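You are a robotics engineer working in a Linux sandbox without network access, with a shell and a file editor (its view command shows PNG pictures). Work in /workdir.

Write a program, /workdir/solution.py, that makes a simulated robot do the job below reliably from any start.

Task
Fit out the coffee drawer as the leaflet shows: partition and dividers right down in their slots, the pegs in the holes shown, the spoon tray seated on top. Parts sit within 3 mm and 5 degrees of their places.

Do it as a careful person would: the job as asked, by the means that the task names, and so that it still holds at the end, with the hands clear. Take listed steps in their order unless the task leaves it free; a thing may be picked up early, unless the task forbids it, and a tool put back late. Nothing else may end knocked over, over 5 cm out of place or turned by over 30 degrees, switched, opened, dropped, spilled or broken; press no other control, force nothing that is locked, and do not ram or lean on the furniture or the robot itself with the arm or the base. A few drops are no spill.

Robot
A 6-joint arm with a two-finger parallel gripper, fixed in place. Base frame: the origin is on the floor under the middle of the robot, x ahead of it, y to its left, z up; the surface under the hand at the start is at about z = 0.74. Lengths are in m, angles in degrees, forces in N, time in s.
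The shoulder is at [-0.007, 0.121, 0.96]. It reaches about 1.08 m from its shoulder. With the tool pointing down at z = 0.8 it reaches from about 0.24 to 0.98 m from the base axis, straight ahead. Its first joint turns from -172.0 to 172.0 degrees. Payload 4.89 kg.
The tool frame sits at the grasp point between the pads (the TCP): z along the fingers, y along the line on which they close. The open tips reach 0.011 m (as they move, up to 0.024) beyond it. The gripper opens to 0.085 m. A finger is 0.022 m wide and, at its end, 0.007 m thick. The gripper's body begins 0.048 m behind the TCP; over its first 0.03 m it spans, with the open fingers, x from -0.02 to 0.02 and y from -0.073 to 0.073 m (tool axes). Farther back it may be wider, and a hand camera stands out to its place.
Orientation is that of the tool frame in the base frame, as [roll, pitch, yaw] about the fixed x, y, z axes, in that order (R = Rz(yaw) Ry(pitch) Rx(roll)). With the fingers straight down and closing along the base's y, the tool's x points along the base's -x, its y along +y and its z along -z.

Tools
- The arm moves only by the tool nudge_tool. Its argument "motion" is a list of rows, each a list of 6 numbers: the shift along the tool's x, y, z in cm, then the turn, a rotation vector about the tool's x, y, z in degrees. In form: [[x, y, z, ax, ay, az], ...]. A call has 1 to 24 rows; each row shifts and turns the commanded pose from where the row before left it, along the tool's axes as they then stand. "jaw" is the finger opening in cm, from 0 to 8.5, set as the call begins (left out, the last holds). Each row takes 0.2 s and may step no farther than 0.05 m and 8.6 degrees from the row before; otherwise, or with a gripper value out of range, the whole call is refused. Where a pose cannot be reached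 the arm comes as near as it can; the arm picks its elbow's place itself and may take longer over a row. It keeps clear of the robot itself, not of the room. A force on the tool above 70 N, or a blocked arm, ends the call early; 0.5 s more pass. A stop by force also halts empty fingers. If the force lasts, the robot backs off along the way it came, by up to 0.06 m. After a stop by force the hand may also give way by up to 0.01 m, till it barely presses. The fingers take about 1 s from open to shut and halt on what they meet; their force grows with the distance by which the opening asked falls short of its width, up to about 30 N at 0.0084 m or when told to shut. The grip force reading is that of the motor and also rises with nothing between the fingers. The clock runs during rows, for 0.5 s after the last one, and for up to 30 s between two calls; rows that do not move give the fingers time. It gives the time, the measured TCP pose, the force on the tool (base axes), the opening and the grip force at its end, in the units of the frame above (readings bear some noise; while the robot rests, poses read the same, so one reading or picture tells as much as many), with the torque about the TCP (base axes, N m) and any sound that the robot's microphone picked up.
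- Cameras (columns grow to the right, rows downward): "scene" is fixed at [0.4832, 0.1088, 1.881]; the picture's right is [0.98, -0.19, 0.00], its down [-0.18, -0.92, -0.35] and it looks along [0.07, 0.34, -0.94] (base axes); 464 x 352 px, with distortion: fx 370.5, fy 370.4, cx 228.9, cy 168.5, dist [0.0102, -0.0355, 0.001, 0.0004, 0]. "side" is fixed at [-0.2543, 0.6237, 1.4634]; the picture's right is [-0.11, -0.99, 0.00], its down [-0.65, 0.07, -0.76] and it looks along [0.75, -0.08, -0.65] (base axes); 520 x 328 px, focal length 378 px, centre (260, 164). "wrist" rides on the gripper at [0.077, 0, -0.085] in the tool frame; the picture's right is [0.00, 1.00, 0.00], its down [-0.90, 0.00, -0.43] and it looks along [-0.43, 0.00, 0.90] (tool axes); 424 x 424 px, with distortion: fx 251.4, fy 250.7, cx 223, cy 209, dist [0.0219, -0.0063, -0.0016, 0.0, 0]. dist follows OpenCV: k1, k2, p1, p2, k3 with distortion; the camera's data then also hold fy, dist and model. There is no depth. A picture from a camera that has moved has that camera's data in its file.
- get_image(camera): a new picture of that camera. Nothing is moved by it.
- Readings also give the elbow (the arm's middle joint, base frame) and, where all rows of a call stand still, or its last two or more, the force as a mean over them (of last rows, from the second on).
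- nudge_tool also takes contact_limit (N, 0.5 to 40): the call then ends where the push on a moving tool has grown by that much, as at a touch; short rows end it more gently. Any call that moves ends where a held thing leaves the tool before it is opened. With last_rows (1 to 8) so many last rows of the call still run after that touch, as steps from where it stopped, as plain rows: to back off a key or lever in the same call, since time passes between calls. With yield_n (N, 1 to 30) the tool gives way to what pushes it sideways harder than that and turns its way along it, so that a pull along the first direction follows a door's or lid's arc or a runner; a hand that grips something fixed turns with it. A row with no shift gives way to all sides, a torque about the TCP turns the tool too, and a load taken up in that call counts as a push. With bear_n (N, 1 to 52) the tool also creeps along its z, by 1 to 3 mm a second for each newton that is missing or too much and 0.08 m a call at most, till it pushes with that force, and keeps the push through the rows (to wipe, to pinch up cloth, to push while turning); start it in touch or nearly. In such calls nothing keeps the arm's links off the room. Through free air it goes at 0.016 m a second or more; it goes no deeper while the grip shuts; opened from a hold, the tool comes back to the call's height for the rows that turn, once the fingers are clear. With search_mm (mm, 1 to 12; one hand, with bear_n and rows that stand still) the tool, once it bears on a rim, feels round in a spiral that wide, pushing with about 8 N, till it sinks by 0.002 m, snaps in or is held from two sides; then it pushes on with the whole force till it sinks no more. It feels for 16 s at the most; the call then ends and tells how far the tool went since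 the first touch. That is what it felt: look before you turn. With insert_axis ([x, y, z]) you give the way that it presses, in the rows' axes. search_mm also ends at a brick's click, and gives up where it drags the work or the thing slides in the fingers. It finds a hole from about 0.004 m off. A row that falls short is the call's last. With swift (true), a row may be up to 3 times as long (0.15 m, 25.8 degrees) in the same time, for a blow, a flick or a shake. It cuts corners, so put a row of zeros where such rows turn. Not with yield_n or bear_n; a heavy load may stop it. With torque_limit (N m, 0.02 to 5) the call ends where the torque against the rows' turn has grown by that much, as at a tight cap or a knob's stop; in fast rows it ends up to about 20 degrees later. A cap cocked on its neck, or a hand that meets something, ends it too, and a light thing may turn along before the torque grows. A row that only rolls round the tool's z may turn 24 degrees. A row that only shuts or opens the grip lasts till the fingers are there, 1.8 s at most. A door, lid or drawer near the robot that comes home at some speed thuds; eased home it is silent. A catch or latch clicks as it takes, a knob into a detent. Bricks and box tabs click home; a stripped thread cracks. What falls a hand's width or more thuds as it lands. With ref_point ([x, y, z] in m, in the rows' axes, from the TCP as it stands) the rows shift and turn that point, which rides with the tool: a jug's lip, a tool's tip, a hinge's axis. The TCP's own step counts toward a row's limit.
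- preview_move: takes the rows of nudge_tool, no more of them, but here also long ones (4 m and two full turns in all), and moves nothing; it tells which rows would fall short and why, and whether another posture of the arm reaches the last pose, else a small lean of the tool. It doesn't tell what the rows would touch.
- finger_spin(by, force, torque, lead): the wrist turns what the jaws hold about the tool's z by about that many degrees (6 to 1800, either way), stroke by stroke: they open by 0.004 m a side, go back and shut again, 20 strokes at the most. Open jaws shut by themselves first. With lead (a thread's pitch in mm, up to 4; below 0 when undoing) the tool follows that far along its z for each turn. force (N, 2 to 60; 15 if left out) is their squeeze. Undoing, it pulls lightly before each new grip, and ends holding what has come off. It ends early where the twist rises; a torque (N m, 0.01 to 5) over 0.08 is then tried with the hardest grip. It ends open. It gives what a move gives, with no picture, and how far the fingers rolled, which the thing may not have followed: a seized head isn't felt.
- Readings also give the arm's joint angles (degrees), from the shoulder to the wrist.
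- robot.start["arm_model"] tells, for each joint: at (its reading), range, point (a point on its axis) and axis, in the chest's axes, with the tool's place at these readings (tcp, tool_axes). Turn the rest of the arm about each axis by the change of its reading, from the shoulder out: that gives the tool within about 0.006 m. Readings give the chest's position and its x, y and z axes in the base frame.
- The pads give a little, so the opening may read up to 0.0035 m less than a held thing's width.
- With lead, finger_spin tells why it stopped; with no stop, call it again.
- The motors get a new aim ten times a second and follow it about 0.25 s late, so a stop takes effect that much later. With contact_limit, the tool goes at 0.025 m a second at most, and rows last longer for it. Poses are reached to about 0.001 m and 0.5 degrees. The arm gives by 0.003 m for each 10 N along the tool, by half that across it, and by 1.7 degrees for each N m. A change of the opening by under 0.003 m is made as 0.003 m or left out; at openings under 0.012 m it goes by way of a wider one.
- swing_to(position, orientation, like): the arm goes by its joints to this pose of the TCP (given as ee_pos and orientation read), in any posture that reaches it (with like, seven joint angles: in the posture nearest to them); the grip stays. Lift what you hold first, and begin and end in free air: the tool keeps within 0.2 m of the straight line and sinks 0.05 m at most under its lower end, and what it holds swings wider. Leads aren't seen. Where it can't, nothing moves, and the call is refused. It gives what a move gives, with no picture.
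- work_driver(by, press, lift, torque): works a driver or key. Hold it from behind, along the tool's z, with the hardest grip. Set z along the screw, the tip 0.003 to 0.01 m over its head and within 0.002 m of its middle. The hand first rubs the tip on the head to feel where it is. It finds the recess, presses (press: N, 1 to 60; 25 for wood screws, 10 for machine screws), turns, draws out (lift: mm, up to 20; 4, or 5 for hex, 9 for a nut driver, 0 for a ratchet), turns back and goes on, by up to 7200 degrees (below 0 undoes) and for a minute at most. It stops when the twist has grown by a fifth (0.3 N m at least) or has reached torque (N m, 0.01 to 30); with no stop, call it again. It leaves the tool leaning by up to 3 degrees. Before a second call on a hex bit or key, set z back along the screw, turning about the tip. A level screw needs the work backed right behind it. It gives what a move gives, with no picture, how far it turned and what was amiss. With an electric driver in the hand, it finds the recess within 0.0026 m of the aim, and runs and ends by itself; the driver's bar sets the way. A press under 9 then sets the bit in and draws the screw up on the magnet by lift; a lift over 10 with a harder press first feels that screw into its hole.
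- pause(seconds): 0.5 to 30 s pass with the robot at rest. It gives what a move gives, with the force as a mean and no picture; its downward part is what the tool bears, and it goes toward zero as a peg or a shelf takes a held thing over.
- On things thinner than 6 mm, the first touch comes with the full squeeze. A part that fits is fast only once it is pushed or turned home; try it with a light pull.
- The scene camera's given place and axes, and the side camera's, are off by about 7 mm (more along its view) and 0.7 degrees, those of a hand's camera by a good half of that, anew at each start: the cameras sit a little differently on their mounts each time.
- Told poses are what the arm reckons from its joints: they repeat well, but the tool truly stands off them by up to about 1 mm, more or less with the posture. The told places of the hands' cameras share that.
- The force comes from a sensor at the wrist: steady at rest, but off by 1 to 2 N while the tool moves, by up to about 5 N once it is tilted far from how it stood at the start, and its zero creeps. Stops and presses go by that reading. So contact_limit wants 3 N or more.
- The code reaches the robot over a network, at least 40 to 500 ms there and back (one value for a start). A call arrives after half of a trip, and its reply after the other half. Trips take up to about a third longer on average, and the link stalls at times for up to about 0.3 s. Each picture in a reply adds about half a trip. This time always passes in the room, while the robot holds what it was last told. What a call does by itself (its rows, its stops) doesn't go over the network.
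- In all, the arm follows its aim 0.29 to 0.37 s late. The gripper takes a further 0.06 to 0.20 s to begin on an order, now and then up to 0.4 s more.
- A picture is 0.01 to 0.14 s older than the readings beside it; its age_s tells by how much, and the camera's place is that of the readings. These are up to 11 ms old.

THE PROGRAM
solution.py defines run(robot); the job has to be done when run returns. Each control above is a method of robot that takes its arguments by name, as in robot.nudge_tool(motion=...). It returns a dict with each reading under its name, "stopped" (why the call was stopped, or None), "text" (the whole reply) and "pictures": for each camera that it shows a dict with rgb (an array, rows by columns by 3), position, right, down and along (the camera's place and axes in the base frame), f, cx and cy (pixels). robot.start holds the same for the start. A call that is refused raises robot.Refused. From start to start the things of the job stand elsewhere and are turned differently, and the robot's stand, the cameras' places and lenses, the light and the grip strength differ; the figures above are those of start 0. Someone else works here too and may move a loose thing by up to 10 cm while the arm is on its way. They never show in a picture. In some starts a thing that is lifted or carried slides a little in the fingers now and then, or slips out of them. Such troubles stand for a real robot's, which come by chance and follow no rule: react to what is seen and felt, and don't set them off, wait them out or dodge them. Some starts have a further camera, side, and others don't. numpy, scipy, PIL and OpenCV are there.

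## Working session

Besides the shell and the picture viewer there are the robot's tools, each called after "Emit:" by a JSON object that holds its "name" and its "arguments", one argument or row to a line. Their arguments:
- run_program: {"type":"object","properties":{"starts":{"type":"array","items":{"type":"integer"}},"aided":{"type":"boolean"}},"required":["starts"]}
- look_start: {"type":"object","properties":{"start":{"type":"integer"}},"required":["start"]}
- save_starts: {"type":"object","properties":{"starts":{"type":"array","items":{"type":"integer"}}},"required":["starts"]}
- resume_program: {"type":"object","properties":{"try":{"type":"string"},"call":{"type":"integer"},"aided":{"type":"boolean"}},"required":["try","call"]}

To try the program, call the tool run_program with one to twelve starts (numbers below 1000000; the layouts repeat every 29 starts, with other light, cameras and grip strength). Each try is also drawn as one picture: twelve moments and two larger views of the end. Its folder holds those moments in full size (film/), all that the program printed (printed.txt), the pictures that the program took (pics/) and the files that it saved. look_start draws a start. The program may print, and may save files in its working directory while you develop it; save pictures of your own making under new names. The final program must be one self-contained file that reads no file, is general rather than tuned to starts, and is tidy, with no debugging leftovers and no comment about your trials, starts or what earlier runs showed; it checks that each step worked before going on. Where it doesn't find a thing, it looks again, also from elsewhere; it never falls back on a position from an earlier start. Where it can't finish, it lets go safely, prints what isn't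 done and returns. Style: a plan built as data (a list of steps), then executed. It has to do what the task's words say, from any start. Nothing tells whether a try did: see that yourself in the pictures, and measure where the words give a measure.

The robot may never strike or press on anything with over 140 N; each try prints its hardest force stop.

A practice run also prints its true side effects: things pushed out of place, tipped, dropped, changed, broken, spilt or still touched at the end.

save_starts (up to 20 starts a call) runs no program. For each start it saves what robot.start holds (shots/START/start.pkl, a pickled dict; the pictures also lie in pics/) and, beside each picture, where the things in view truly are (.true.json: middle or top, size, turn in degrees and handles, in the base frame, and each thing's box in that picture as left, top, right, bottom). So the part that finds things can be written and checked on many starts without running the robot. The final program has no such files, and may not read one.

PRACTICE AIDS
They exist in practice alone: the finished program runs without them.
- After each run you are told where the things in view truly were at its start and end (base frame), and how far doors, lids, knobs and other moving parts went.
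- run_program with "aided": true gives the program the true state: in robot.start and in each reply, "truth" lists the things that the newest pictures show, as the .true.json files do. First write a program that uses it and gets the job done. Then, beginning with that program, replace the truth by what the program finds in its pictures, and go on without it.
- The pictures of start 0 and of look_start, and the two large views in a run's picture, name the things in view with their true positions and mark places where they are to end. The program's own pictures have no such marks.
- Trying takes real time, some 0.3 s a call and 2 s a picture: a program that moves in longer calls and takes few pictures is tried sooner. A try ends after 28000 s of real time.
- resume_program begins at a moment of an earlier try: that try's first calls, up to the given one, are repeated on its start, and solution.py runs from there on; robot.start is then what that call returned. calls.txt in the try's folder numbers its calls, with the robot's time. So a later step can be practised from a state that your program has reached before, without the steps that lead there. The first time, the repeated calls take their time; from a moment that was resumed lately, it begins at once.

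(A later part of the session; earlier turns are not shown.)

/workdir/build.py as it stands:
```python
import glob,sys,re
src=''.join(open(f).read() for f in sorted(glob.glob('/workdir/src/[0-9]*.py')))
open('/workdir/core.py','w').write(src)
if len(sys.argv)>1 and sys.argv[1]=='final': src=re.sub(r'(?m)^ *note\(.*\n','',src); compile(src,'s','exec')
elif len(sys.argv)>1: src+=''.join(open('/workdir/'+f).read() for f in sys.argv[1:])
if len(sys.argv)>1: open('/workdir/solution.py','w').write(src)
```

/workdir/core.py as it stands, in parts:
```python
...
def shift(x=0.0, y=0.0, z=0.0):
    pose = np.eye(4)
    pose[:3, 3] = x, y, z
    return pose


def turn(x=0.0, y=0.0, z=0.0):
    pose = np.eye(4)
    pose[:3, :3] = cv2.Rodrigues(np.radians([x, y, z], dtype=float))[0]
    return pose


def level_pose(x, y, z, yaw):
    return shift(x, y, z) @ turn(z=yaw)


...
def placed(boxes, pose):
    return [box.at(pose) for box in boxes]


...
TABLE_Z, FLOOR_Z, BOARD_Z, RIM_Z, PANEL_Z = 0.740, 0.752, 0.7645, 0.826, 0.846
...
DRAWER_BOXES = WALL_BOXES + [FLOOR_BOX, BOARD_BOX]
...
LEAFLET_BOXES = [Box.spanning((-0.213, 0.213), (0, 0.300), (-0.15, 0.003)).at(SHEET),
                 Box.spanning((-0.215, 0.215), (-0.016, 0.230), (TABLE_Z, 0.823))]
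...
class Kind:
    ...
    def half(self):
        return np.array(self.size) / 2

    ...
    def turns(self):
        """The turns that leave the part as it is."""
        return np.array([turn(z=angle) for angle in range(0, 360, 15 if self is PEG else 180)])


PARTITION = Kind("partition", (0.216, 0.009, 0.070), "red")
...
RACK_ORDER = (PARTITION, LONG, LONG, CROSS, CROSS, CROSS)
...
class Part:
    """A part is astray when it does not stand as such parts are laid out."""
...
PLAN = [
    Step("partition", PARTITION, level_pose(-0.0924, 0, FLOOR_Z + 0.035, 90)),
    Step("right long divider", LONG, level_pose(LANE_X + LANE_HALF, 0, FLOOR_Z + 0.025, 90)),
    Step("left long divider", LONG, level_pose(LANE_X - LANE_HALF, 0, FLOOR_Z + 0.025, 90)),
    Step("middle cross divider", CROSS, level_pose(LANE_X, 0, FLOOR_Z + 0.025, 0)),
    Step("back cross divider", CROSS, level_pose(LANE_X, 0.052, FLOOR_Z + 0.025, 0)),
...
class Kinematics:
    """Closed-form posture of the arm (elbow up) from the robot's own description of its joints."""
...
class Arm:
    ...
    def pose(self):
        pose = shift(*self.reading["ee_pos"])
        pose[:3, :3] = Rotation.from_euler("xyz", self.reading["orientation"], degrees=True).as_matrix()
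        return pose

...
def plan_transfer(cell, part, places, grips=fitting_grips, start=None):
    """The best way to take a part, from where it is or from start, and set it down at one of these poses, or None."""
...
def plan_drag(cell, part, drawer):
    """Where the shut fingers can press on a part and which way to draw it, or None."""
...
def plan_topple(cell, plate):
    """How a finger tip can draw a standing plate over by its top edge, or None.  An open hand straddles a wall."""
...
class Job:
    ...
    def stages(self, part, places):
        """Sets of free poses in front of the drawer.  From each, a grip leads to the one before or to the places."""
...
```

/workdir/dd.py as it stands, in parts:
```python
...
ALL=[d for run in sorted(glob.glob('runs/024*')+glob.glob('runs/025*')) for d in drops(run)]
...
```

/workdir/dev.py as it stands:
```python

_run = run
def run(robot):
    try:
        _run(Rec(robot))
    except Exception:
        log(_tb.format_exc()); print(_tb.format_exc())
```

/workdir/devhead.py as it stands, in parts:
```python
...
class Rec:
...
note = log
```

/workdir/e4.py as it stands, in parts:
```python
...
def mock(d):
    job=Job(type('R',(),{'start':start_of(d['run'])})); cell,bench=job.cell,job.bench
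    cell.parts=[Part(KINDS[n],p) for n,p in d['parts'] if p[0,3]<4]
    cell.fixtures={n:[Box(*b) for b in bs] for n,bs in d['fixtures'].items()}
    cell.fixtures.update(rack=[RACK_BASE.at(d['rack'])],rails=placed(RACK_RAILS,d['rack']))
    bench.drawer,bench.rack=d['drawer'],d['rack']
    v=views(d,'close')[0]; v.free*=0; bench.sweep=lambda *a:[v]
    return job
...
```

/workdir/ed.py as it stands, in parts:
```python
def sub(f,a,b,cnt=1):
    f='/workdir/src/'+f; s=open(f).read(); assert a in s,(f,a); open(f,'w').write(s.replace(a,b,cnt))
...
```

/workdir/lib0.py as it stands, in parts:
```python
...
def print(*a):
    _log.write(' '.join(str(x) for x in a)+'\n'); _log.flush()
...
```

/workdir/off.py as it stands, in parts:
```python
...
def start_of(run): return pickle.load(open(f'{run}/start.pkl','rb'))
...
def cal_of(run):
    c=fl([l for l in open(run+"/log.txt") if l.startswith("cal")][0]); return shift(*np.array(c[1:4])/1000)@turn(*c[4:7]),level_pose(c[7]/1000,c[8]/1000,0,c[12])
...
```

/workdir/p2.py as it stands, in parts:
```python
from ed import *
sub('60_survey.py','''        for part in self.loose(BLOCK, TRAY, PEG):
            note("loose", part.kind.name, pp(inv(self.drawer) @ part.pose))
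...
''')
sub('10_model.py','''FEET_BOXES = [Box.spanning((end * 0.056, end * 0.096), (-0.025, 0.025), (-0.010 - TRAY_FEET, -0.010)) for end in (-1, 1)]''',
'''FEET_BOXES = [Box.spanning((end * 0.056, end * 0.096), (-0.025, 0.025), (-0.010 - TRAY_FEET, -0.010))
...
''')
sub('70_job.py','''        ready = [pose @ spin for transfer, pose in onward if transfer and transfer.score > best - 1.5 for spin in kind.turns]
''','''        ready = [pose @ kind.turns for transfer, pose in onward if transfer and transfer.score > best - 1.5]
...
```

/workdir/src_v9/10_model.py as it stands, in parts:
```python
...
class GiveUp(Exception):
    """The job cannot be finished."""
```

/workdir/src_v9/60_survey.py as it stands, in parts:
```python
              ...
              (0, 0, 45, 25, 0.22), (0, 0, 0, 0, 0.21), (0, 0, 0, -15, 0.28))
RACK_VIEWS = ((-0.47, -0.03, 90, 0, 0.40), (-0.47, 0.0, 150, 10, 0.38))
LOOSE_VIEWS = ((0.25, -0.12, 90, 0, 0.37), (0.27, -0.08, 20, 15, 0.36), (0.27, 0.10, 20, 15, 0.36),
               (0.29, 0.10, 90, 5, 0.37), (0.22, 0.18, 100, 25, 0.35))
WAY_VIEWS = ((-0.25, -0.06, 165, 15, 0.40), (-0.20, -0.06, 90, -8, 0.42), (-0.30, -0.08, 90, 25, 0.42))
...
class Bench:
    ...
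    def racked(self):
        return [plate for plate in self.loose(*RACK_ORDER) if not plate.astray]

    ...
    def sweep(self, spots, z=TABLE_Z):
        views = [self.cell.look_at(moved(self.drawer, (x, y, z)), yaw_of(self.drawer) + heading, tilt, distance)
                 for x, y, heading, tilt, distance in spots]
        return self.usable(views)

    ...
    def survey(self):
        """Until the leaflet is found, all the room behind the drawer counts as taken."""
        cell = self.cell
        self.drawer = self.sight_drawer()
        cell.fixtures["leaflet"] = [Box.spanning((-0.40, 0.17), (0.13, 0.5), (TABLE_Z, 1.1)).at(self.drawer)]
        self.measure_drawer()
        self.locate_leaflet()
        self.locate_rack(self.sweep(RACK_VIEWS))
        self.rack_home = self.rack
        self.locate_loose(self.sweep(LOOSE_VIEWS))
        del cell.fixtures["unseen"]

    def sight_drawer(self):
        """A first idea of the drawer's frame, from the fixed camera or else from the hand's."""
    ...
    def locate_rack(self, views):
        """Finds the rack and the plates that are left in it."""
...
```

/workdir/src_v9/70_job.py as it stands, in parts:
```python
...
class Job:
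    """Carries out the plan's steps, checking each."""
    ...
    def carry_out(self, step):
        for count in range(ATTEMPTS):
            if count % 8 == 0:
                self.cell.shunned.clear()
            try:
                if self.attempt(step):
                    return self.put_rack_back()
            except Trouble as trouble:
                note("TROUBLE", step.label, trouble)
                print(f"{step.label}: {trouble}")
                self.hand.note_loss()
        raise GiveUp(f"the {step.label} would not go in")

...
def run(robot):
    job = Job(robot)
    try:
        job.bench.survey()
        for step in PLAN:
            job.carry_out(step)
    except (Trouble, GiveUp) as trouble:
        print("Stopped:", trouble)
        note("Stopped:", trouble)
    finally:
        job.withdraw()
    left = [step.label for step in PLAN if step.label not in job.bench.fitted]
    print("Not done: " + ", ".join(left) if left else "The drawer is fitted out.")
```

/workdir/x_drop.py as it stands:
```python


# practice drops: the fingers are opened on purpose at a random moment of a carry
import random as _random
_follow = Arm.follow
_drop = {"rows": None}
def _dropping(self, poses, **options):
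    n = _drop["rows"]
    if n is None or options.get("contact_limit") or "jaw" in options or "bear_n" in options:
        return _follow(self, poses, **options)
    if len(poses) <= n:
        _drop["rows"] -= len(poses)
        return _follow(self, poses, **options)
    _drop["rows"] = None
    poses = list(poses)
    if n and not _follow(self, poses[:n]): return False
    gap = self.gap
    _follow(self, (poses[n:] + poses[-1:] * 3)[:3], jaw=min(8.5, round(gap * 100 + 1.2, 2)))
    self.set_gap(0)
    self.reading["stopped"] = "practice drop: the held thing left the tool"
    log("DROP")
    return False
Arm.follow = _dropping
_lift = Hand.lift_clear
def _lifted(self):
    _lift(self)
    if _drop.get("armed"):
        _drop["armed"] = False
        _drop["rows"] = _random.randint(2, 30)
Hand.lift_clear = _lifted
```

View /workdir/runs/043_start70/film.png

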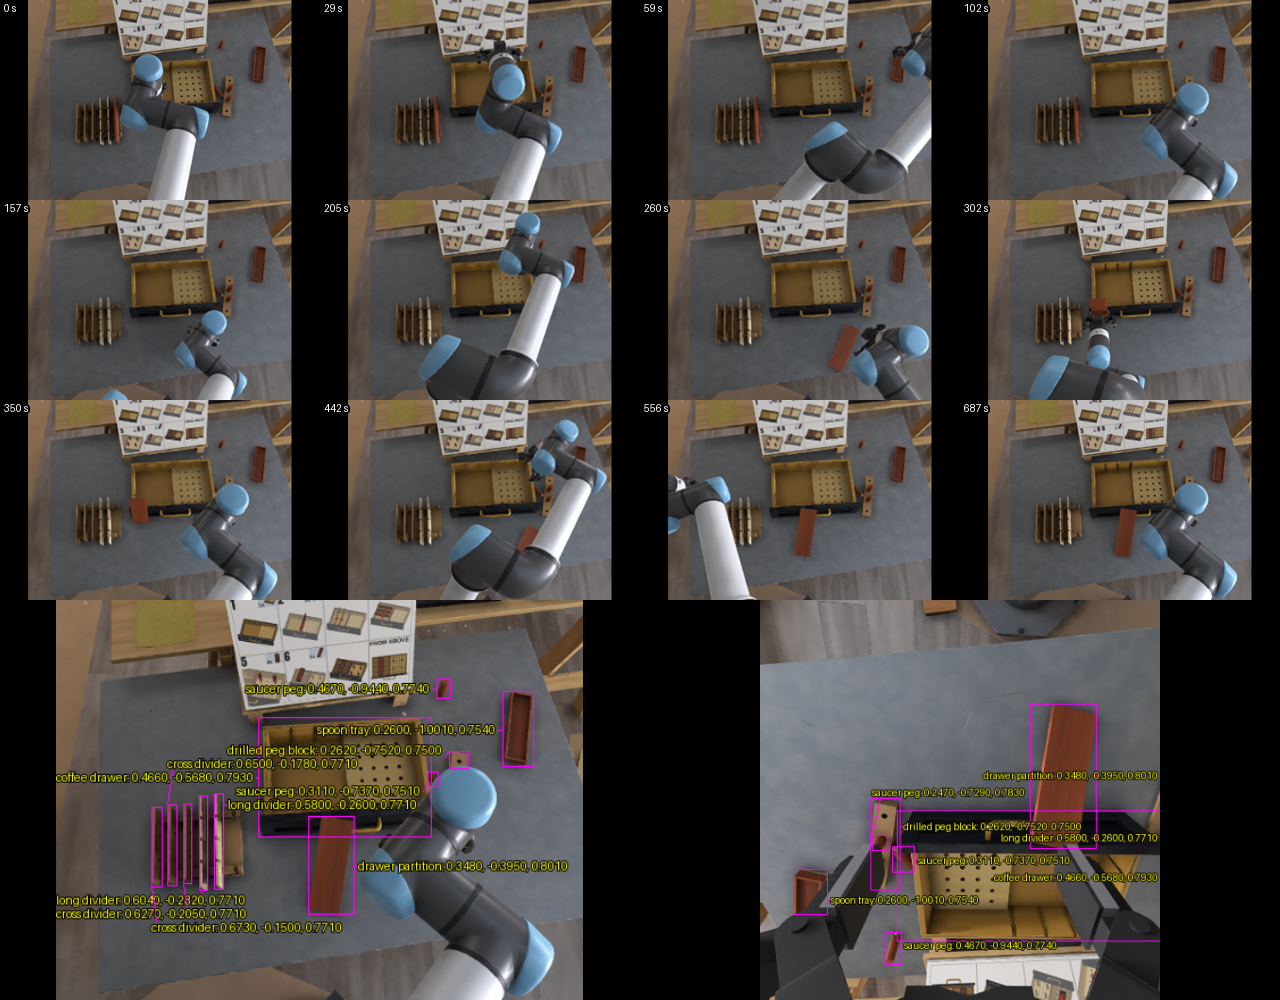

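```bash
cd /workdir && cat e4.py | head -80; cat e13.py | head -40
```

```text
from e2 import *
import core
core.note=lambda *a:None
def mock(d):
    job=Job(type('R',(),{'start':start_of(d['run'])})); cell,bench=job.cell,job.bench
    cell.parts=[Part(KINDS[n],p) for n,p in d['parts'] if p[0,3]<4]
    cell.fixtures={n:[Box(*b) for b in bs] for n,bs in d['fixtures'].items()}
    cell.fixtures.update(rack=[RACK_BASE.at(d['rack'])],rails=placed(RACK_RAILS,d['rack']))
    bench.drawer,bench.rack=d['drawer'],d['rack']
    v=views(d,'close')[0]; v.free*=0; bench.sweep=lambda *a:[v]
    return job
def tiltof(t): return f"tilt {np.degrees(np.arccos(-t[2,2])):.0f}{'^' if t[2,0]>0.05 else 'v'}"
def chain(job,part,step,verbose=True):
    cell,bench=job.cell,job.bench; kind=part.kind; cell.parts.append(part); out=[]; t0=time.time()
    places = bench.drawer @ step.place @ kind.turns[:1 if kind in RACK_ORDER else None]
    for k in range(4):
        tr=plan_transfer(cell,part,places); name='home'
        if not tr:
            for name,rests in zip(('ready','lean','other'),job.stages(part,places)):
                tr=plan_transfer(cell,part,rests,all_grips)
                if tr: break
        if not tr:
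            dg=plan_drag(cell,part,bench.drawer); out.append('NONE' if not dg else f'DRAG{(inv(bench.drawer)[:3,:3]@dg[1]*1000).round()}')
            if not dg: break
            part.pose=shift(*dg[1])@part.pose; continue
        out.append(f"{name}[w{tr.grip.width*1000:.0f}+{(tr.grip.opening-tr.grip.width)*1000:.0f} c{tr.grip.cost:.1f} s{tr.score:.1f} {tiltof(part.pose@tr.turn@tr.grip.tool)}>{tiltof(tr.place@tr.grip.tool)}]")
        if name=='home': break
        part.pose=tr.place
    cell.parts.remove(part)
    if verbose: print('  ',' '.join(out),f'{time.time()-t0:.1f}s',flush=True)
    return out
def found(i):
    d=ALL[i]; k=KINDS[d['kind']]; parts,boxes=world(d)
    if i in (2,3,4,5,13,14): parts.append(Part(PARTITION,d['drawer']@PLAN[0].place)); boxes+=parts[-1].boxes
    V=views(d,'close')
    if d['refs']:
        cl=[Clues(a,boxes).by_change(b,[Part(k,d['origin'])]) for a,b in zip(views(d,'after'),views(d,'refs'))]
        h=Hunt(k,cl,boxes); return h.run(h.seeds(d["drawer"],((-0.66,0.05),(-0.35,0.25))))[0]
    h=Hunt(k,[Clues(a,boxes).by_colour(k,parts) for a in V],boxes)
    pose,m=h.run(h.seeds(shift(*d['last'][:2]),((-0.14,0.14),(-0.14,0.14))))
    return refine(V,Part(k,pose),parts,boxes,(0.003,0.003,0.003,5,5,5),(4,3,2,2)).pose
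if __name__=='__main__':
    P=pickle.load(open('found.pkl','rb')) if os.path.exists('found.pkl') else {}
    for i in map(int,sys.argv[1:]):
        if i not in P: P[i]=found(i); pickle.dump(P,open('found.pkl','wb'))
        d=ALL[i]; job=mock(d); k=KINDS[d['kind']]
        if i in (2,3,4,5,13,14): job.cell.parts.append(Part(PARTITION,d['drawer']@PLAN[0].place))
        print(i,k.name,end=''); chain(job,settled(k,P[i]),PLAN[d['k']])
from e4 import *
job=mock(ALL[0]); cell,bench=job.cell,job.bench
for run in ('runs/038_start66',):
  K=cell.kinematics=Kinematics(start_of(run)); _,D=cal_of(run); bench.drawer=D
  cell.fixtures=dict(drawer=placed(DRAWER_BOXES,D),leaflet=placed(LEAFLET_BOXES,D@level_pose(-.1026,.1497,0,3.4)))
  print(run)
  for kind,nfit in ((PARTITION,0),(LONG,2),(CROSS,3),(CROSS,5)):
    cell.parts=[Part(s.kind,D@s.place) for s in PLAN[:nfit]]; out=[]
    for where,x0,z0,sg in (('out',-.2845,TABLE_Z,-1),('in',-.2727,FLOOR_Z,1)):
      if where=='in' and nfit>3: continue
      for lean in (0,10,23,30,36):
        h=kind.half; a=np.radians(lean)
        x=x0+sg*(h[2]*np.sin(a)+h[1]*np.cos(a)); z=z0+h[2]*np.cos(a)+h[1]*np.sin(a)
        p=Part(kind,D@shift(x,0.004,z)@turn(y=-sg*lean)@turn(z=90),True); t0=time.time()
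        d=plan_topple(cell,p)
        if d:
            T=inv(D)@d.tool; out.append(f"{where}{lean}:g{d.opening*1000:.0f} t{np.degrees(np.arccos(min(1,-T[2,2]))):.0f} x{(T[0,3]-x0)*1000+(sg*d.opening*500):.1f}")
        else: out.append(f"{where}{lean}:-")
    print(' ',kind.name[:5],nfit,' | '.join(out),f'{time.time()-t0:.1f}s')
```

```bash
cd /workdir && python3 build.py devhead.py dev.py && head -12 e2.py off.py && cat > e15.py <<'EOF'
from e4 import *
job=mock(ALL[0]); cell,bench=job.cell,job.bench
def chain2(part,step):
    kind=part.kind; cell.parts.append(part); out=[]
    places = bench.drawer @ step.place @ kind.turns[:1 if kind in RACK_ORDER else None]
    for k in range(5):
        tr=plan_transfer(cell,part,places); name='home'
        if not tr:
            for name,rests in zip(('ready','lean','other'),job.stages(part,places)):
                tr=plan_transfer(cell,part,rests,all_grips)
                if tr: break
        if not tr:
            dg=plan_topple(cell,part) or plan_drag(cell,part,bench.drawer); out.append('NONE' if not dg else f'DRAG{(inv(bench.drawer)[:3,:3]@dg.offset*1000).round()}'); break
        out.append(f"{name}[w{tr.grip.width*1000:.0f} s{tr.score:.1f}]")
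        if name=='home': break
        part.pose=tr.place
    cell.parts.remove(part); return ' '.join(out)
for run in ('runs/043_start70','runs/043_start66'):
    cell.kinematics=Kinematics(start_of(run)); _,D=cal_of(run); bench.drawer=D
    cell.fixtures=dict(drawer=placed(DRAWER_BOXES,D),leaflet=placed(LEAFLET_BOXES,D@level_pose(-.1026,.1497,0,3.4))); cell.parts=[]
    print(run,'real',chain2(Part(PARTITION,D@shift(-.1432,-.230,.8028)@turn(-52.6,-74.45,35.59),True),PLAN[0]),flush=True)
    for step in (PLAN[1],PLAN[3]):
        k=step.kind
        for x,ang in product((-0.25,-0.14,0.04),(38,55)):
            a=np.radians(ang); ey=-0.137 if not -0.17<x<-0.02 else -0.137
            foot=ey-(PANEL_Z-TABLE_Z)/np.tan(a)
            if -0.17<x<-0.02: foot=min(foot,-0.172-(0.836-TABLE_Z)/np.tan(a))
            P=D@shift(x,foot,TABLE_Z)@turn(x=ang-90)@shift(y=-k.half[1],z=k.half[0])@turn(y=90)
            print('  ',k.name,x,ang,chain2(Part(k,P,True),step),flush=True)
EOF
timeout 550 python3 e15.py
```

```text
==> e2.py <==
from dd import *
import sys
def world(d):
    parts=[Part(KINDS[n],p) for n,p in d['parts'] if p[0,3]<4]
    fx={n:[Box(*b) for b in bs] for n,bs in d['fixtures'].items()}
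    fx['rack']=[Box.spanning((-0.08,0.08),(-0.105,0.105),(TABLE_Z,RACK_Z)).at(d['rack'])]
    return parts,[b for bs in fx.values() for b in bs]+[b for p in parts for b in p.boxes]
def truth_of(d,pose):
    name={'partition':'drawer partition','peg':'saucer peg'}.get(d['kind'],d['kind'])
    c=[t for n in d['after']+d['close'] for t in load(d['run'],n).truth if t['name']==name]
    return min(c,key=lambda t:norm(pose[:3,3]-t['centre'])) if c else None
def report(i,d,pose,m,t0):

==> off.py <==
from core import *
import pickle,glob,time,os
from mont import mont
def pp(T): return f"{(T[:3,3]*1000).round(1).tolist()} {turn_of(T).round(2).tolist()}"
def start_of(run): return pickle.load(open(f'{run}/start.pkl','rb'))
def load(run,n,tint=None,corr=np.eye(4)):
    p=pickle.load(open(f'{run}/v{n:03d}.pkl','rb')); p['rgb']=cv2.imdecode(p['rgb'],1)
    v=View(p,tint,corr); v.truth=p['truth']; v.n=n; v.raw=p['rgb']; v.gap=p['gap']
    if p['rgb'].shape[0]==424:
        s=start_of(run); f=View(s['pictures']['wrist']); a=Arm(type('R',(),{'start':s}))
        v.tool=v.told@inv(f.told)@a.pose
        for box in hand_boxes(p['gap']): v.free[v.cover(box.at(v.tool).corners,2)]=0
runs/043_start70 real lean[w70 s6.4] ready[w9 s4.7] home[w9 s10.6]
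   long divider -0.25 38 ready[w6 s-4.0] home[w6 s10.5]
   long divider -0.25 55 ready[w6 s1.1] home[w6 s10.5]
   long divider -0.14 38 ready[w6 s-6.4] home[w6 s10.5]
   long divider -0.14 55 ready[w6 s1.1] home[w6 s10.5]
   long divider 0.04 38 ready[w6 s-1.9] home[w6 s10.6]
   long divider 0.04 55 ready[w6 s-2.3] home[w6 s10.5]
   cross divider -0.25 38 lean[w50 s5.7] ready[w6 s3.7] home[w6 s10.3]
   cross divider -0.25 55 ready[w6 s0.6] home[w6 s10.2]
   cross divider -0.14 38 lean[w50 s5.7] ready[w6 s3.7] home[w6 s10.3]
   cross divider -0.14 55 ready[w6 s0.6] home[w6 s10.2]
   cross divider 0.04 38 ready[w6 s-2.5] home[w6 s10.3]
   cross divider 0.04 55 ready[w6 s-0.8] home[w6 s10.2]
runs/043_start66 real lean[w70 s6.3] ready[w9 s4.8] home[w9 s10.6]
   long divider -0.25 38 ready[w6 s-3.9] home[w6 s10.6]
   long divider -0.25 55 ready[w6 s1.2] home[w6 s10.6]
   long divider -0.14 38 ready[w6 s-6.3] home[w6 s10.6]
   long divider -0.14 55 ready[w6 s1.1] home[w6 s10.6]
   long divider 0.04 38 ready[w6 s-1.9] home[w6 s10.6]
   long divider 0.04 55 ready[w6 s1.1] home[w6 s10.6]
   cross divider -0.25 38 lean[w50 s5.6] ready[w6 s3.7] home[w6 s10.3]
   cross divider -0.25 55 ready[w6 s0.7] home[w6 s10.3]
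   cross divider -0.14 38 lean[w50 s5.7] ready[w6 s3.7] home[w6 s10.3]
   cross divider -0.14 55 ready[w6 s0.6] home[w6 s10.3]
   cross divider 0.04 38 ready[w6 s-2.5] home[w6 s10.3]
   cross divider 0.04 55 ready[w6 s0.6] home[w6 s10.3]
```

```bash
cd /workdir && cat x2.py | head -60 && python3 build.py devhead.py x_drop.py x2.py && python3 lint.py
```

```text
_carry = Job.carry_out
def _armed(self, step):
    _drop["armed"] = _random.random() < 0.45
    _drop["rows"] = None
    log("STEP", step.label)
    try:
        _carry(self, step)
    except GiveUp as g:
        log("GIVEUP", g)
        cell = self.cell
        _pickle.dump(dict(parts=[(p.kind.name, p.pose, p.astray) for p in cell.parts], fixtures={n: [(b.pose, b.half) for b in bs] for n, bs in cell.fixtures.items()},
                          drawer=self.bench.drawer, rack=self.bench.rack, k=PLAN.index(step) if False else [s.label for s in PLAN].index(step.label), tint=cell.tint, corr=cell.correction), open("giveup.pkl", "wb"))
        raise
Job.carry_out = _armed
_run = run
def run(robot):
    try:
        _random.seed(str(robot.start["ee_pos"]) + str(robot.start["pictures"]["scene"]["position"]))
        _run(Rec(robot))
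    except Exception:
        log(_tb.format_exc()); print(_tb.format_exc())
unknown attrs ['SIGNS']
unused ['_b', '_time'] []
```

Emit:
{"name": "run_program", "arguments": {
  "starts": [3,9,14,20,25,66],
  "aided": true
}}

```text
start 3: the program ran to its end; ended at 1073 s after 520 calls; force stops 0; side effects: none; picture: runs/044_start3/film.png
truly, at the start (base frame, m): coffee drawer middle [0.661, -0.064, 0.793], turned -82.0 degrees; drawer partition middle [0.683, 0.209, 0.781], turned 18.0 degrees; long divider middle [0.672, 0.244, 0.771], turned 18.0 degrees; long divider middle [0.661, 0.278, 0.771], turned 18.0 degrees; cross divider middle [0.65, 0.312, 0.771], turned 18.0 degrees; cross divider middle [0.639, 0.346, 0.771], turned 18.0 degrees; cross divider middle [0.628, 0.381, 0.771], turned 18.0 degrees; saucer peg middle [0.465, -0.379, 0.774], turned -107.0 degrees; saucer peg middle [0.566, -0.376, 0.774], turned 170.0 degrees; saucer peg middle [0.864, -0.349, 0.774], turned 117.0 degrees; saucer peg middle [0.89, -0.292, 0.774], turned -102.0 degrees; spoon tray middle [0.695, -0.489, 0.754], turned -70.0 degrees; slotted divider holder middle [0.656, 0.295, 0.75], turned -72.0 degrees
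truly, at the end (base frame, m): coffee drawer middle [0.661, -0.064, 0.793], turned -82.0 degrees; drawer partition middle [0.689, -0.06, 0.787], turned 8.0 degrees; long divider middle [0.68, 0.004, 0.777], turned 8.0 degrees; long divider middle [0.672, 0.062, 0.777], turned 8.0 degrees; cross divider middle [0.675, 0.033, 0.777], turned -82.0 degrees; cross divider middle [0.727, 0.04, 0.777], turned -82.0 degrees; cross divider middle [0.624, 0.026, 0.777], turned -82.0 degrees; saucer peg middle [0.647, -0.111, 0.787], turned -135.0 degrees; saucer peg middle [0.743, -0.097, 0.787], turned 170.0 degrees; saucer peg middle [0.755, -0.192, 0.787], turned 27.0 degrees; saucer peg middle [0.66, -0.205, 0.787], turned -88.0 degrees; spoon tray middle [0.676, 0.033, 0.808], turned -82.0 degrees; slotted divider holder middle [0.656, 0.295, 0.75], turned -72.0 degrees; leaflet middle [0.938, -0.025, 0.949], turned -82.0 degrees
front cross divider: practice drop: the held thing left the tool
back right peg: practice drop: the held thing left the tool
front left peg: practice drop: the held thing left the tool
front left peg: stopped in row 3: the held thing left the tool; the commanded pose is now the measured one
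The drawer is fitted out.

start 9: the program ran to its end; ended at 2105 s after 922 calls; force stops 0; side effects: none; picture: runs/044_start9/film.png
truly, at the start (base frame, m): coffee drawer middle [0.683, -0.215, 0.793], turned -85.0 degrees; drawer partition middle [0.737, 0.065, 0.781], turned 20.0 degrees; long divider middle [0.725, 0.099, 0.771], turned 20.0 degrees; long divider middle [0.713, 0.133, 0.771], turned 20.0 degrees; cross divider middle [0.701, 0.167, 0.771], turned 20.0 degrees; cross divider middle [0.689, 0.201, 0.771], turned 20.0 degrees; cross divider middle [0.676, 0.235, 0.771], turned 20.0 degrees; saucer peg middle [0.721, -0.584, 0.774], turned -163.0 degrees; saucer peg middle [0.7, -0.488, 0.783], turned -85.0 degrees; saucer peg middle [0.754, -0.483, 0.783], turned -85.0 degrees; saucer peg middle [0.762, -0.515, 0.751], turned 98.0 degrees; spoon tray middle [0.895, -0.621, 0.754], turned 51.0 degrees; slotted divider holder middle [0.707, 0.15, 0.75], turned -70.0 degrees
truly, at the end (base frame, m): coffee drawer middle [0.683, -0.215, 0.793], turned -85.0 degrees; drawer partition middle [0.71, -0.214, 0.787], turned 5.0 degrees; long divider middle [0.705, -0.149, 0.777], turned 5.0 degrees; long divider middle [0.7, -0.09, 0.777], turned 5.0 degrees; cross divider middle [0.703, -0.12, 0.777], turned 94.0 degrees; cross divider middle [0.754, -0.115, 0.777], turned -86.0 degrees; cross divider middle [0.651, -0.124, 0.777], turned -86.0 degrees; saucer peg middle [0.762, -0.253, 0.787], turned 178.0 degrees; saucer peg middle [0.666, -0.261, 0.787], turned 110.0 degrees; saucer peg middle [0.769, -0.349, 0.787], turned -100.0 degrees; saucer peg middle [0.674, -0.357, 0.787], turned -175.0 degrees;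 spoon tray middle [0.703, -0.12, 0.808], turned -85.0 degrees; slotted divider holder middle [0.706, 0.151, 0.75], turned -69.0 degrees
partition: practice drop: the held thing left the tool
left long divider: practice drop: the held thing left the tool
middle cross divider: practice drop: the held thing left the tool
middle cross divider: the hand met something on its way to the cross divider
front cross divider: practice drop: the held thing left the tool
back left peg: practice drop: the held thing left the tool
back right peg: practice drop: the held thing left the tool
back right peg: the hand met something on its way to the peg
front right peg: practice drop: the held thing left the tool
The drawer is fitted out.

start 14: the program ran to its end; ended at 1665 s after 715 calls; force stops 0; side effects: none; picture: runs/044_start14/film.png
truly, at the start (base frame, m): coffee drawer middle [0.637, 0.406, 0.793], turned -38.0 degrees; drawer partition middle [0.453, 0.602, 0.781], turned 34.0 degrees; long divider middle [0.434, 0.632, 0.771], turned 34.0 degrees; long divider middle [0.414, 0.662, 0.771], turned 34.0 degrees; cross divider middle [0.394, 0.692, 0.771], turned 34.0 degrees; cross divider middle [0.374, 0.722, 0.771], turned 34.0 degrees; cross divider middle [0.354, 0.752, 0.771], turned 34.0 degrees; saucer peg middle [0.86, 0.153, 0.774], turned 133.0 degrees; saucer peg middle [0.85, 0.237, 0.783], turned -40.0 degrees; saucer peg middle [0.966, 0.211, 0.774], turned 3.0 degrees; saucer peg middle [0.993, 0.299, 0.774], turned -20.0 degrees; spoon tray middle [0.877, 0.076, 0.754], turned 131.0 degrees
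truly, at the end (base frame, m): coffee drawer middle [0.637, 0.405, 0.793], turned -38.0 degrees; drawer partition middle [0.655, 0.428, 0.787], turned 52.0 degrees; long divider middle [0.603, 0.467, 0.777], turned 52.0 degrees; long divider middle [0.557, 0.503, 0.777], turned 52.0 degrees; cross divider middle [0.58, 0.485, 0.777], turned -37.0 degrees; cross divider middle [0.612, 0.526, 0.777], turned -38.0 degrees; cross divider middle [0.548, 0.444, 0.777], turned -38.0 degrees; saucer peg middle [0.718, 0.438, 0.787], turned 133.0 degrees; saucer peg middle [0.794, 0.38, 0.787], turned -70.0 degrees; saucer peg middle [0.735, 0.304, 0.787], turned -83.0 degrees; saucer peg middle [0.659, 0.362, 0.787], turned 100.0 degrees; spoon tray middle [0.58, 0.485, 0.808], turned 143.0 degrees; slotted divider holder middle [0.392, 0.681, 0.75], turned -60.0 degrees
partition: practice drop: the held thing left the tool
middle cross divider: practice drop: the held thing left the tool
front cross divider: the cross divider is not where it was
front left peg: practice drop: the held thing left the tool
front right peg: practice drop: the held thing left the tool
spoon tray: practice drop: the held thing left the tool
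The drawer is fitted out.

start 20: the program ran to its end; ended at 1536 s after 688 calls; force stops 0; side effects: none; picture: runs/044_start20/film.png
truly, at the start (base frame, m): coffee drawer middle [0.513, 0.427, 0.793], turned -40.0 degrees; drawer partition middle [0.203, 0.495, 0.781], turned 33.0 degrees; long divider middle [0.183, 0.525, 0.771], turned 33.0 degrees; long divider middle [0.164, 0.555, 0.771], turned 33.0 degrees; cross divider middle [0.144, 0.586, 0.771], turned 33.0 degrees; cross divider middle [0.125, 0.616, 0.771], turned 33.0 degrees; cross divider middle [0.105, 0.646, 0.771], turned 33.0 degrees; saucer peg middle [0.655, 0.109, 0.774], turned 120.0 degrees; saucer peg middle [0.789, 0.201, 0.774], turned 70.0 degrees; saucer peg middle [0.75, 0.281, 0.783], turned -37.0 degrees; saucer peg middle [0.816, 0.247, 0.774], turned -138.0 degrees; spoon tray middle [0.795, 0.041, 0.754], turned -74.0 degrees; drilled peg block middle [0.734, 0.259, 0.75], turned -37.0 degrees; leaflet middle [0.681, 0.646, 0.949], turned -37.0 degrees
truly, at the end (base frame, m): coffee drawer middle [0.513, 0.427, 0.793], turned -40.0 degrees; drawer partition middle [0.53, 0.448, 0.787], turned 50.0 degrees; long divider middle [0.481, 0.491, 0.777], turned 50.0 degrees; long divider middle [0.437, 0.528, 0.777], turned 50.0 degrees; cross divider middle [0.459, 0.509, 0.777], turned -40.0 degrees; cross divider middle [0.493, 0.549, 0.777], turned -40.0 degrees; cross divider middle [0.426, 0.47, 0.777], turned -40.0 degrees; saucer peg middle [0.534, 0.383, 0.787], turned 94.0 degrees; saucer peg middle [0.669, 0.395, 0.787], turned 39.0 degrees; saucer peg middle [0.596, 0.456, 0.787], turned -51.0 degrees; saucer peg middle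 [0.607, 0.321, 0.787], turned 6.0 degrees; spoon tray middle [0.46, 0.51, 0.808], turned -40.0 degrees; slotted divider holder middle [0.154, 0.572, 0.75], turned -58.0 degrees; leaflet middle [0.681, 0.646, 0.949], turned -37.0 degrees
partition: practice drop: the held thing left the tool
right long divider: practice drop: the held thing left the tool
left long divider: practice drop: the held thing left the tool
front cross divider: practice drop: the held thing left the tool
back left peg: practice drop: the held thing left the tool
front left peg: practice drop: the held thing left the tool
front right peg: the hand met something on its way to the peg
front right peg: the hand met something on its way to the peg
front right peg: practice drop: the held thing left the tool
spoon tray: practice drop: the held thing left the tool
The drawer is fitted out.

start 25: the program ran to its end; ended at 1428 s after 643 calls; force stops 0; side effects: none; picture: runs/044_start25/film.png
truly, at the start (base frame, m): coffee drawer middle [0.513, 0.422, 0.793], turned -37.0 degrees; drawer partition middle [0.261, 0.605, 0.781], turned 86.0 degrees; long divider middle [0.225, 0.608, 0.771], turned 86.0 degrees; long divider middle [0.189, 0.61, 0.771], turned 86.0 degrees; cross divider middle [0.153, 0.613, 0.771], turned 86.0 degrees; cross divider middle [0.117, 0.615, 0.771], turned 86.0 degrees; cross divider middle [0.081, 0.617, 0.771], turned 86.0 degrees; saucer peg middle [0.629, 0.155, 0.774], turned 151.0 degrees; saucer peg middle [0.761, 0.293, 0.783], turned -50.0 degrees; saucer peg middle [0.766, 0.207, 0.774], turned 44.0 degrees; saucer peg middle [0.841, 0.257, 0.774], turned 159.0 degrees; spoon tray middle [0.885, 0.1, 0.754], turned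 145.0 degrees
truly, at the end (base frame, m): coffee drawer middle [0.513, 0.422, 0.793], turned -37.0 degrees; drawer partition middle [0.53, 0.445, 0.787], turned 53.0 degrees; long divider middle [0.478, 0.483, 0.777], turned 53.0 degrees; long divider middle [0.431, 0.519, 0.777], turned 53.0 degrees; cross divider middle [0.454, 0.501, 0.777], turned -37.0 degrees; cross divider middle [0.486, 0.542, 0.777], turned -37.0 degrees; cross divider middle [0.423, 0.459, 0.777], turned -37.0 degrees; saucer peg middle [0.612, 0.322, 0.787], turned 135.0 degrees; saucer peg middle [0.594, 0.456, 0.787], turned -65.0 degrees; saucer peg middle [0.536, 0.38, 0.787], turned 28.0 degrees; saucer peg middle [0.67, 0.398, 0.787], turned 129.0 degrees; spoon tray middle [0.454, 0.5, 0.808], turned 143.0 degrees; slotted divider holder middle [0.171, 0.611, 0.75], turned -4.0 degrees; leaflet middle [0.681, 0.645, 0.949], turned -37.0 degrees
partition: practice drop: the held thing left the tool
middle cross divider: practice drop: the held thing left the tool
back cross divider: practice drop: the held thing left the tool
front cross divider: practice drop: the held thing left the tool
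front right peg: practice drop: the held thing left the tool
The drawer is fitted out.

start 66: the program ran to its end; ended at 1905 s after 880 calls; force stops 0; side effects: none; picture: runs/044_start66/film.png
truly, at the start (base frame, m): coffee drawer middle [0.516, 0.427, 0.793], turned -41.0 degrees; drawer partition middle [0.329, 0.618, 0.781], turned 26.0 degrees; long divider middle [0.313, 0.65, 0.771], turned 26.0 degrees; long divider middle [0.297, 0.683, 0.771], turned 26.0 degrees; cross divider middle [0.281, 0.715, 0.771], turned 26.0 degrees; cross divider middle [0.265, 0.747, 0.771], turned 26.0 degrees; cross divider middle [0.249, 0.78, 0.771], turned 26.0 degrees; saucer peg middle [0.702, 0.172, 0.774], turned -113.0 degrees; saucer peg middle [0.765, 0.29, 0.783], turned -43.0 degrees; saucer peg middle [0.845, 0.228, 0.774], turned 57.0 degrees; saucer peg middle [0.893, 0.403, 0.774], turned 69.0 degrees; spoon tray middle [0.81, 0.06, 0.754], turned 180.0 degrees
truly, at the end (base frame, m): coffee drawer middle [0.516, 0.427, 0.793], turned -41.0 degrees; drawer partition middle [0.534, 0.448, 0.787], turned 49.0 degrees; long divider middle [0.485, 0.491, 0.777], turned 49.0 degrees; long divider middle [0.441, 0.529, 0.777], turned 49.0 degrees; cross divider middle [0.463, 0.51, 0.777], turned 140.0 degrees; cross divider middle [0.497, 0.549, 0.777], turned -40.0 degrees; cross divider middle [0.429, 0.47, 0.777], turned -40.0 degrees; saucer peg middle [0.672, 0.394, 0.787], turned -176.0 degrees; saucer peg middle [0.609, 0.321, 0.787], turned 53.0 degrees; saucer peg middle [0.599, 0.456, 0.787], turned 45.0 degrees; saucer peg middle [0.536, 0.383, 0.787], turned -157.0 degrees; spoon tray middle [0.462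, 0.509, 0.808], turned 140.0 degrees; slotted divider holder middle [0.289, 0.699, 0.75], turned -64.0 degrees; leaflet middle [0.681, 0.645, 0.949], turned -37.0 degrees
right long divider: stopped in row 6: the held thing left the tool; the commanded pose is now the measured one
right long divider: stopped in row 5: the held thing left the tool; the commanded pose is now the measured one
left long divider: practice drop: the held thing left the tool
middle cross divider: practice drop: the held thing left the tool
back cross divider: practice drop: the held thing left the tool
back cross divider: stopped in row 12: the held thing left the tool; the commanded pose is now the measured one
back left peg: practice drop: the held thing left the tool
back right peg: practice drop: the held thing left the tool
front right peg: practice drop: the held thing left the tool
spoon tray: practice drop: the held thing left the tool
The drawer is fitted out.
```

```bash
cd /workdir && cat build.py && python3 build.py final && python3 lint.py; wc -l solution.py; awk 'length>120{print FILENAME": "FNR": "length}' solution.py; grep -n -E "note\(|pp\(|pickle|open\(|truth|debug|trial|start [0-9]|practice|TODO" solution.py | grep -v "trial" ; python3 -m pyflakes solution.py 2>&1 | head; grep -n "#" solution.py
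```

```text
import glob,sys,re
src=''.join(open(f).read() for f in sorted(glob.glob('/workdir/src/[0-9]*.py')))
open('/workdir/core.py','w').write(src)
if len(sys.argv)>1 and sys.argv[1]=='final': src=re.sub(r'(?m)^ *note\(.*\n','',src); compile(src,'s','exec')
elif len(sys.argv)>1: src+=''.join(open('/workdir/'+f).read() for f in sys.argv[1:])
if len(sys.argv)>1: open('/workdir/solution.py','w').write(src)
unknown attrs ['SIGNS']
unused [] []
2256 solution.py
python3.13: No module named pyflakes
21:# ------------------------------------------------------------------------------------ geometry
130:# ------------------------------------------------------------------------------------- the kit
156:# The table round the drawer: the part of it where plates may lie, and all of it.
199:# How pegs and the tray are laid out.
222:# ------------------------------------------------------------------------------------ the plan
250:# ----------------------------------------------------------------------------------- the robot
429:# ------------------------------------------------------------------------------------ pictures
658:# ------------------------------------------------------------------------------ finding things
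901:# ------------------------------------------------------------------- finding what has fallen
905:# The rounds of a hunt: how many poses are kept, the blur of the edges, and the range of step sizes.
1141:# ------------------------------------------------------------------------- moving and looking
1278:# ------------------------------------------------------------------------------ choosing grips
1499:# ------------------------------------------------------------------------ keeping track of things
1501:# Viewpoints in the drawer's frame: x, y, heading, tilt, distance.
1680:    # --- finding parts again
1786:# ------------------------------------------------------------------ taking, holding and leaving
1952:# -------------------------------------------------------------------------------------- fitting
1956:# The heights above its seat from which a part is felt in, and those at which side loads are eased.
2064:# ------------------------------------------------------------------------------------- the job
2121:    # --- making a part easier to take
2211:    # --- checking
```

```bash
cd /workdir && cat > p.py <<'EOF'
from ed import *
sub('60_survey.py', '''RACK_VIEWS = ((-0.47, -0.03, 90, 0, 0.40), (-0.47, 0.0, 150, 10, 0.38))
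''', '''RACK_VIEWS = ((-0.47, -0.03, 90, 0, 0.40), (-0.47, 0.0, 150, 10, 0.38))
OTHER_RACK_VIEWS = ((-0.47, -0.12, 40, 10, 0.42), (-0.47, 0.08, 110, 15, 0.42), (-0.52, 0.0, 90, -8, 0.44))
''')
sub('60_survey.py', '''        self.locate_rack(self.sweep(RACK_VIEWS))
        self.rack_home = self.rack
''', '''        try:
            self.locate_rack(self.sweep(RACK_VIEWS))
        except Trouble:
            self.locate_rack(self.sweep(OTHER_RACK_VIEWS))
        self.rack_home = self.rack
''')
sub('10_model.py', '''    """The job cannot be finished."""
''', '''    """The job cannot be finished."""


# A search or a fit that is left with nothing to go on counts as a look that has failed.
SETBACKS = (Trouble, ValueError, cv2.error)
''')
sub('70_job.py', '''            except Trouble as trouble:
                note("TROUBLE", step.label, trouble)
''', '''            except SETBACKS as trouble:
                note("TROUBLE", step.label, repr(trouble))
''')
sub('70_job.py', '''    except (Trouble, GiveUp) as trouble:
''', '''    except (*SETBACKS, GiveUp) as trouble:
''')
EOF
python3 p.py && cat > x6.py <<'EOF'

def run(robot):
    global RACK_VIEWS
    RACK_VIEWS = ((0.3, -0.1, 90, 0, 0.30),)
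    robot = Rec(robot); job = Job(robot)
    try:
        job.bench.survey()
        for p in job.bench.racked(): print(p.kind.name, p.pose[:3, 3].round(3).tolist(), end="; ")
    except Exception:
        print(_tb.format_exc())
EOF
python3 build.py devhead.py x6.py && python3 lint.py
```

```text
unknown attrs ['SIGNS']
unused ['_b', '_time'] []
```

Emit:
{"name": "run_program", "arguments": {
  "starts": [3,25,70],
  "aided": true
}}

```text
start 3: the program ran to its end; ended at 66 s after 36 calls; force stops 0; side effects: none; picture: runs/045_start3/film.png
truly, at the start (base frame, m): coffee drawer middle [0.661, -0.064, 0.793], turned -82.0 degrees; drawer partition middle [0.683, 0.209, 0.781], turned 18.0 degrees; long divider middle [0.672, 0.244, 0.771], turned 18.0 degrees; long divider middle [0.661, 0.278, 0.771], turned 18.0 degrees; cross divider middle [0.65, 0.312, 0.771], turned 18.0 degrees; cross divider middle [0.639, 0.346, 0.771], turned 18.0 degrees; cross divider middle [0.628, 0.381, 0.771], turned 18.0 degrees; saucer peg middle [0.465, -0.379, 0.774], turned -107.0 degrees; saucer peg middle [0.566, -0.376, 0.774], turned 170.0 degrees; saucer peg middle [0.864, -0.349, 0.774], turned 117.0 degrees; saucer peg middle [0.89, -0.292, 0.774], turned -102.0 degrees; spoon tray middle [0.695, -0.489, 0.754], turned -70.0 degrees; slotted divider holder middle [0.656, 0.295, 0.75], turned -72.0 degrees
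truly, at the end (base frame, m): coffee drawer middle [0.661, -0.064, 0.793], turned -82.0 degrees; drawer partition middle [0.683, 0.209, 0.781], turned 18.0 degrees; long divider middle [0.672, 0.244, 0.771], turned 18.0 degrees; long divider middle [0.661, 0.278, 0.771], turned 18.0 degrees; cross divider middle [0.65, 0.312, 0.771], turned 18.0 degrees; cross divider middle [0.639, 0.346, 0.771], turned 18.0 degrees; cross divider middle [0.628, 0.381, 0.771], turned 18.0 degrees; saucer peg middle [0.465, -0.379, 0.774], turned -107.0 degrees; saucer peg middle [0.566, -0.376, 0.774], turned 170.0 degrees; saucer peg middle [0.864, -0.349, 0.774], turned 117.0 degrees; saucer peg middle [0.89, -0.292, 0.774], turned -102.0 degrees; spoon tray middle [0.695, -0.489, 0.754], turned -70.0 degrees; drilled peg block middle [0.702, -0.336, 0.75], turned -82.0 degrees; leaflet middle [0.938, -0.025, 0.949], turned -82.0 degrees
partition [0.683, 0.209, 0.781]; long divider [0.672, 0.243, 0.771]; long divider [0.661, 0.277, 0.771]; cross divider [0.649, 0.312, 0.771]; cross divider [0.639, 0.346, 0.771]; cross divider [0.628, 0.38, 0.771];

start 25: the program ran to its end; ended at 72 s after 37 calls; force stops 0; side effects: none; picture: runs/045_start25/film.png
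truly, at the start (base frame, m): coffee drawer middle [0.513, 0.422, 0.793], turned -37.0 degrees; drawer partition middle [0.261, 0.605, 0.781], turned 86.0 degrees; long divider middle [0.225, 0.608, 0.771], turned 86.0 degrees; long divider middle [0.189, 0.61, 0.771], turned 86.0 degrees; cross divider middle [0.153, 0.613, 0.771], turned 86.0 degrees; cross divider middle [0.117, 0.615, 0.771], turned 86.0 degrees; cross divider middle [0.081, 0.617, 0.771], turned 86.0 degrees; saucer peg middle [0.629, 0.155, 0.774], turned 151.0 degrees; saucer peg middle [0.761, 0.293, 0.783], turned -50.0 degrees; saucer peg middle [0.766, 0.207, 0.774], turned 44.0 degrees; saucer peg middle [0.841, 0.257, 0.774], turned 159.0 degrees; spoon tray middle [0.885, 0.1, 0.754], turned 145.0 degrees
truly, at the end (base frame, m): coffee drawer middle [0.513, 0.422, 0.793], turned -37.0 degrees; drawer partition middle [0.261, 0.605, 0.781], turned 86.0 degrees; long divider middle [0.225, 0.608, 0.771], turned 86.0 degrees; long divider middle [0.189, 0.61, 0.771], turned 86.0 degrees; cross divider middle [0.153, 0.613, 0.771], turned 86.0 degrees; cross divider middle [0.117, 0.615, 0.771], turned 86.0 degrees; cross divider middle [0.081, 0.617, 0.771], turned 86.0 degrees; saucer peg middle [0.629, 0.155, 0.774], turned 151.0 degrees; saucer peg middle [0.761, 0.293, 0.783], turned -50.0 degrees; saucer peg middle [0.766, 0.207, 0.774], turned 44.0 degrees; saucer peg middle [0.841, 0.257, 0.774], turned 159.0 degrees; spoon tray middle [0.885, 0.1, 0.754], turned 145.0 degrees; drilled peg block middle [0.781, 0.31, 0.75], turned -50.0 degrees; leaflet middle [0.681, 0.645, 0.949], turned -37.0 degrees
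partition [0.261, 0.605, 0.781]; long divider [0.226, 0.608, 0.771]; long divider [0.19, 0.61, 0.771]; cross divider [0.154, 0.612, 0.771]; cross divider [0.118, 0.614, 0.771]; cross divider [0.082, 0.617, 0.771];

start 70: the program ran to its end; ended at 76 s after 36 calls; force stops 0; side effects: none; picture: runs/045_start70/film.png
truly, at the start (base frame, m): coffee drawer middle [0.466, -0.568, 0.793], turned -132.0 degrees; drawer partition middle [0.557, -0.287, 0.781], turned -40.0 degrees; long divider middle [0.58, -0.26, 0.771], turned -40.0 degrees; long divider middle [0.604, -0.232, 0.771], turned -40.0 degrees; cross divider middle [0.627, -0.205, 0.771], turned -40.0 degrees; cross divider middle [0.65, -0.178, 0.771], turned -40.0 degrees; cross divider middle [0.673, -0.15, 0.771], turned -40.0 degrees; saucer peg middle [0.311, -0.737, 0.751], turned 85.0 degrees; saucer peg middle [0.247, -0.729, 0.783], turned -146.0 degrees; saucer peg middle [0.277, -0.774, 0.783], turned -146.0 degrees; saucer peg middle [0.467, -0.944, 0.774], turned 174.0 degrees; spoon tray middle [0.26, -1.001, 0.754], turned 31.0 degrees; slotted divider holder middle [0.615, -0.219, 0.75], turned -130.0 degrees
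truly, at the end (base frame, m): coffee drawer middle [0.466, -0.568, 0.793], turned -132.0 degrees; drawer partition middle [0.557, -0.287, 0.781], turned -40.0 degrees; long divider middle [0.58, -0.26, 0.771], turned -40.0 degrees; long divider middle [0.604, -0.232, 0.771], turned -40.0 degrees; cross divider middle [0.627, -0.205, 0.771], turned -40.0 degrees; cross divider middle [0.65, -0.178, 0.771], turned -40.0 degrees; cross divider middle [0.673, -0.15, 0.771], turned -40.0 degrees; saucer peg middle [0.311, -0.737, 0.751], turned 85.0 degrees; saucer peg middle [0.247, -0.729, 0.783], turned -146.0 degrees; saucer peg middle [0.277, -0.774, 0.783], turned -146.0 degrees; saucer peg middle [0.467, -0.944, 0.774], turned 174.0 degrees; spoon tray middle [0.26, -1.001, 0.754], turned 31.0 degrees; drilled peg block middle [0.262, -0.752, 0.75], turned -146.0 degrees; leaflet middle [0.716, -0.752, 0.949], turned -127.0 degrees
partition [0.558, -0.287, 0.781]; long divider [0.581, -0.26, 0.771]; long divider [0.604, -0.232, 0.771]; cross divider [0.627, -0.204, 0.771]; cross divider [0.651, -0.177, 0.771]; cross divider [0.674, -0.149, 0.771];
```

```bash
cd /workdir && python3 build.py final && python3 lint.py && cp solution.py final_v3.py && awk 'length>120' solution.py | wc -l && md5sum solution.py
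```

```text
unknown attrs ['SIGNS']
unused [] []
0
57a77bce173ff6202639f55140ecec22  solution.py
```

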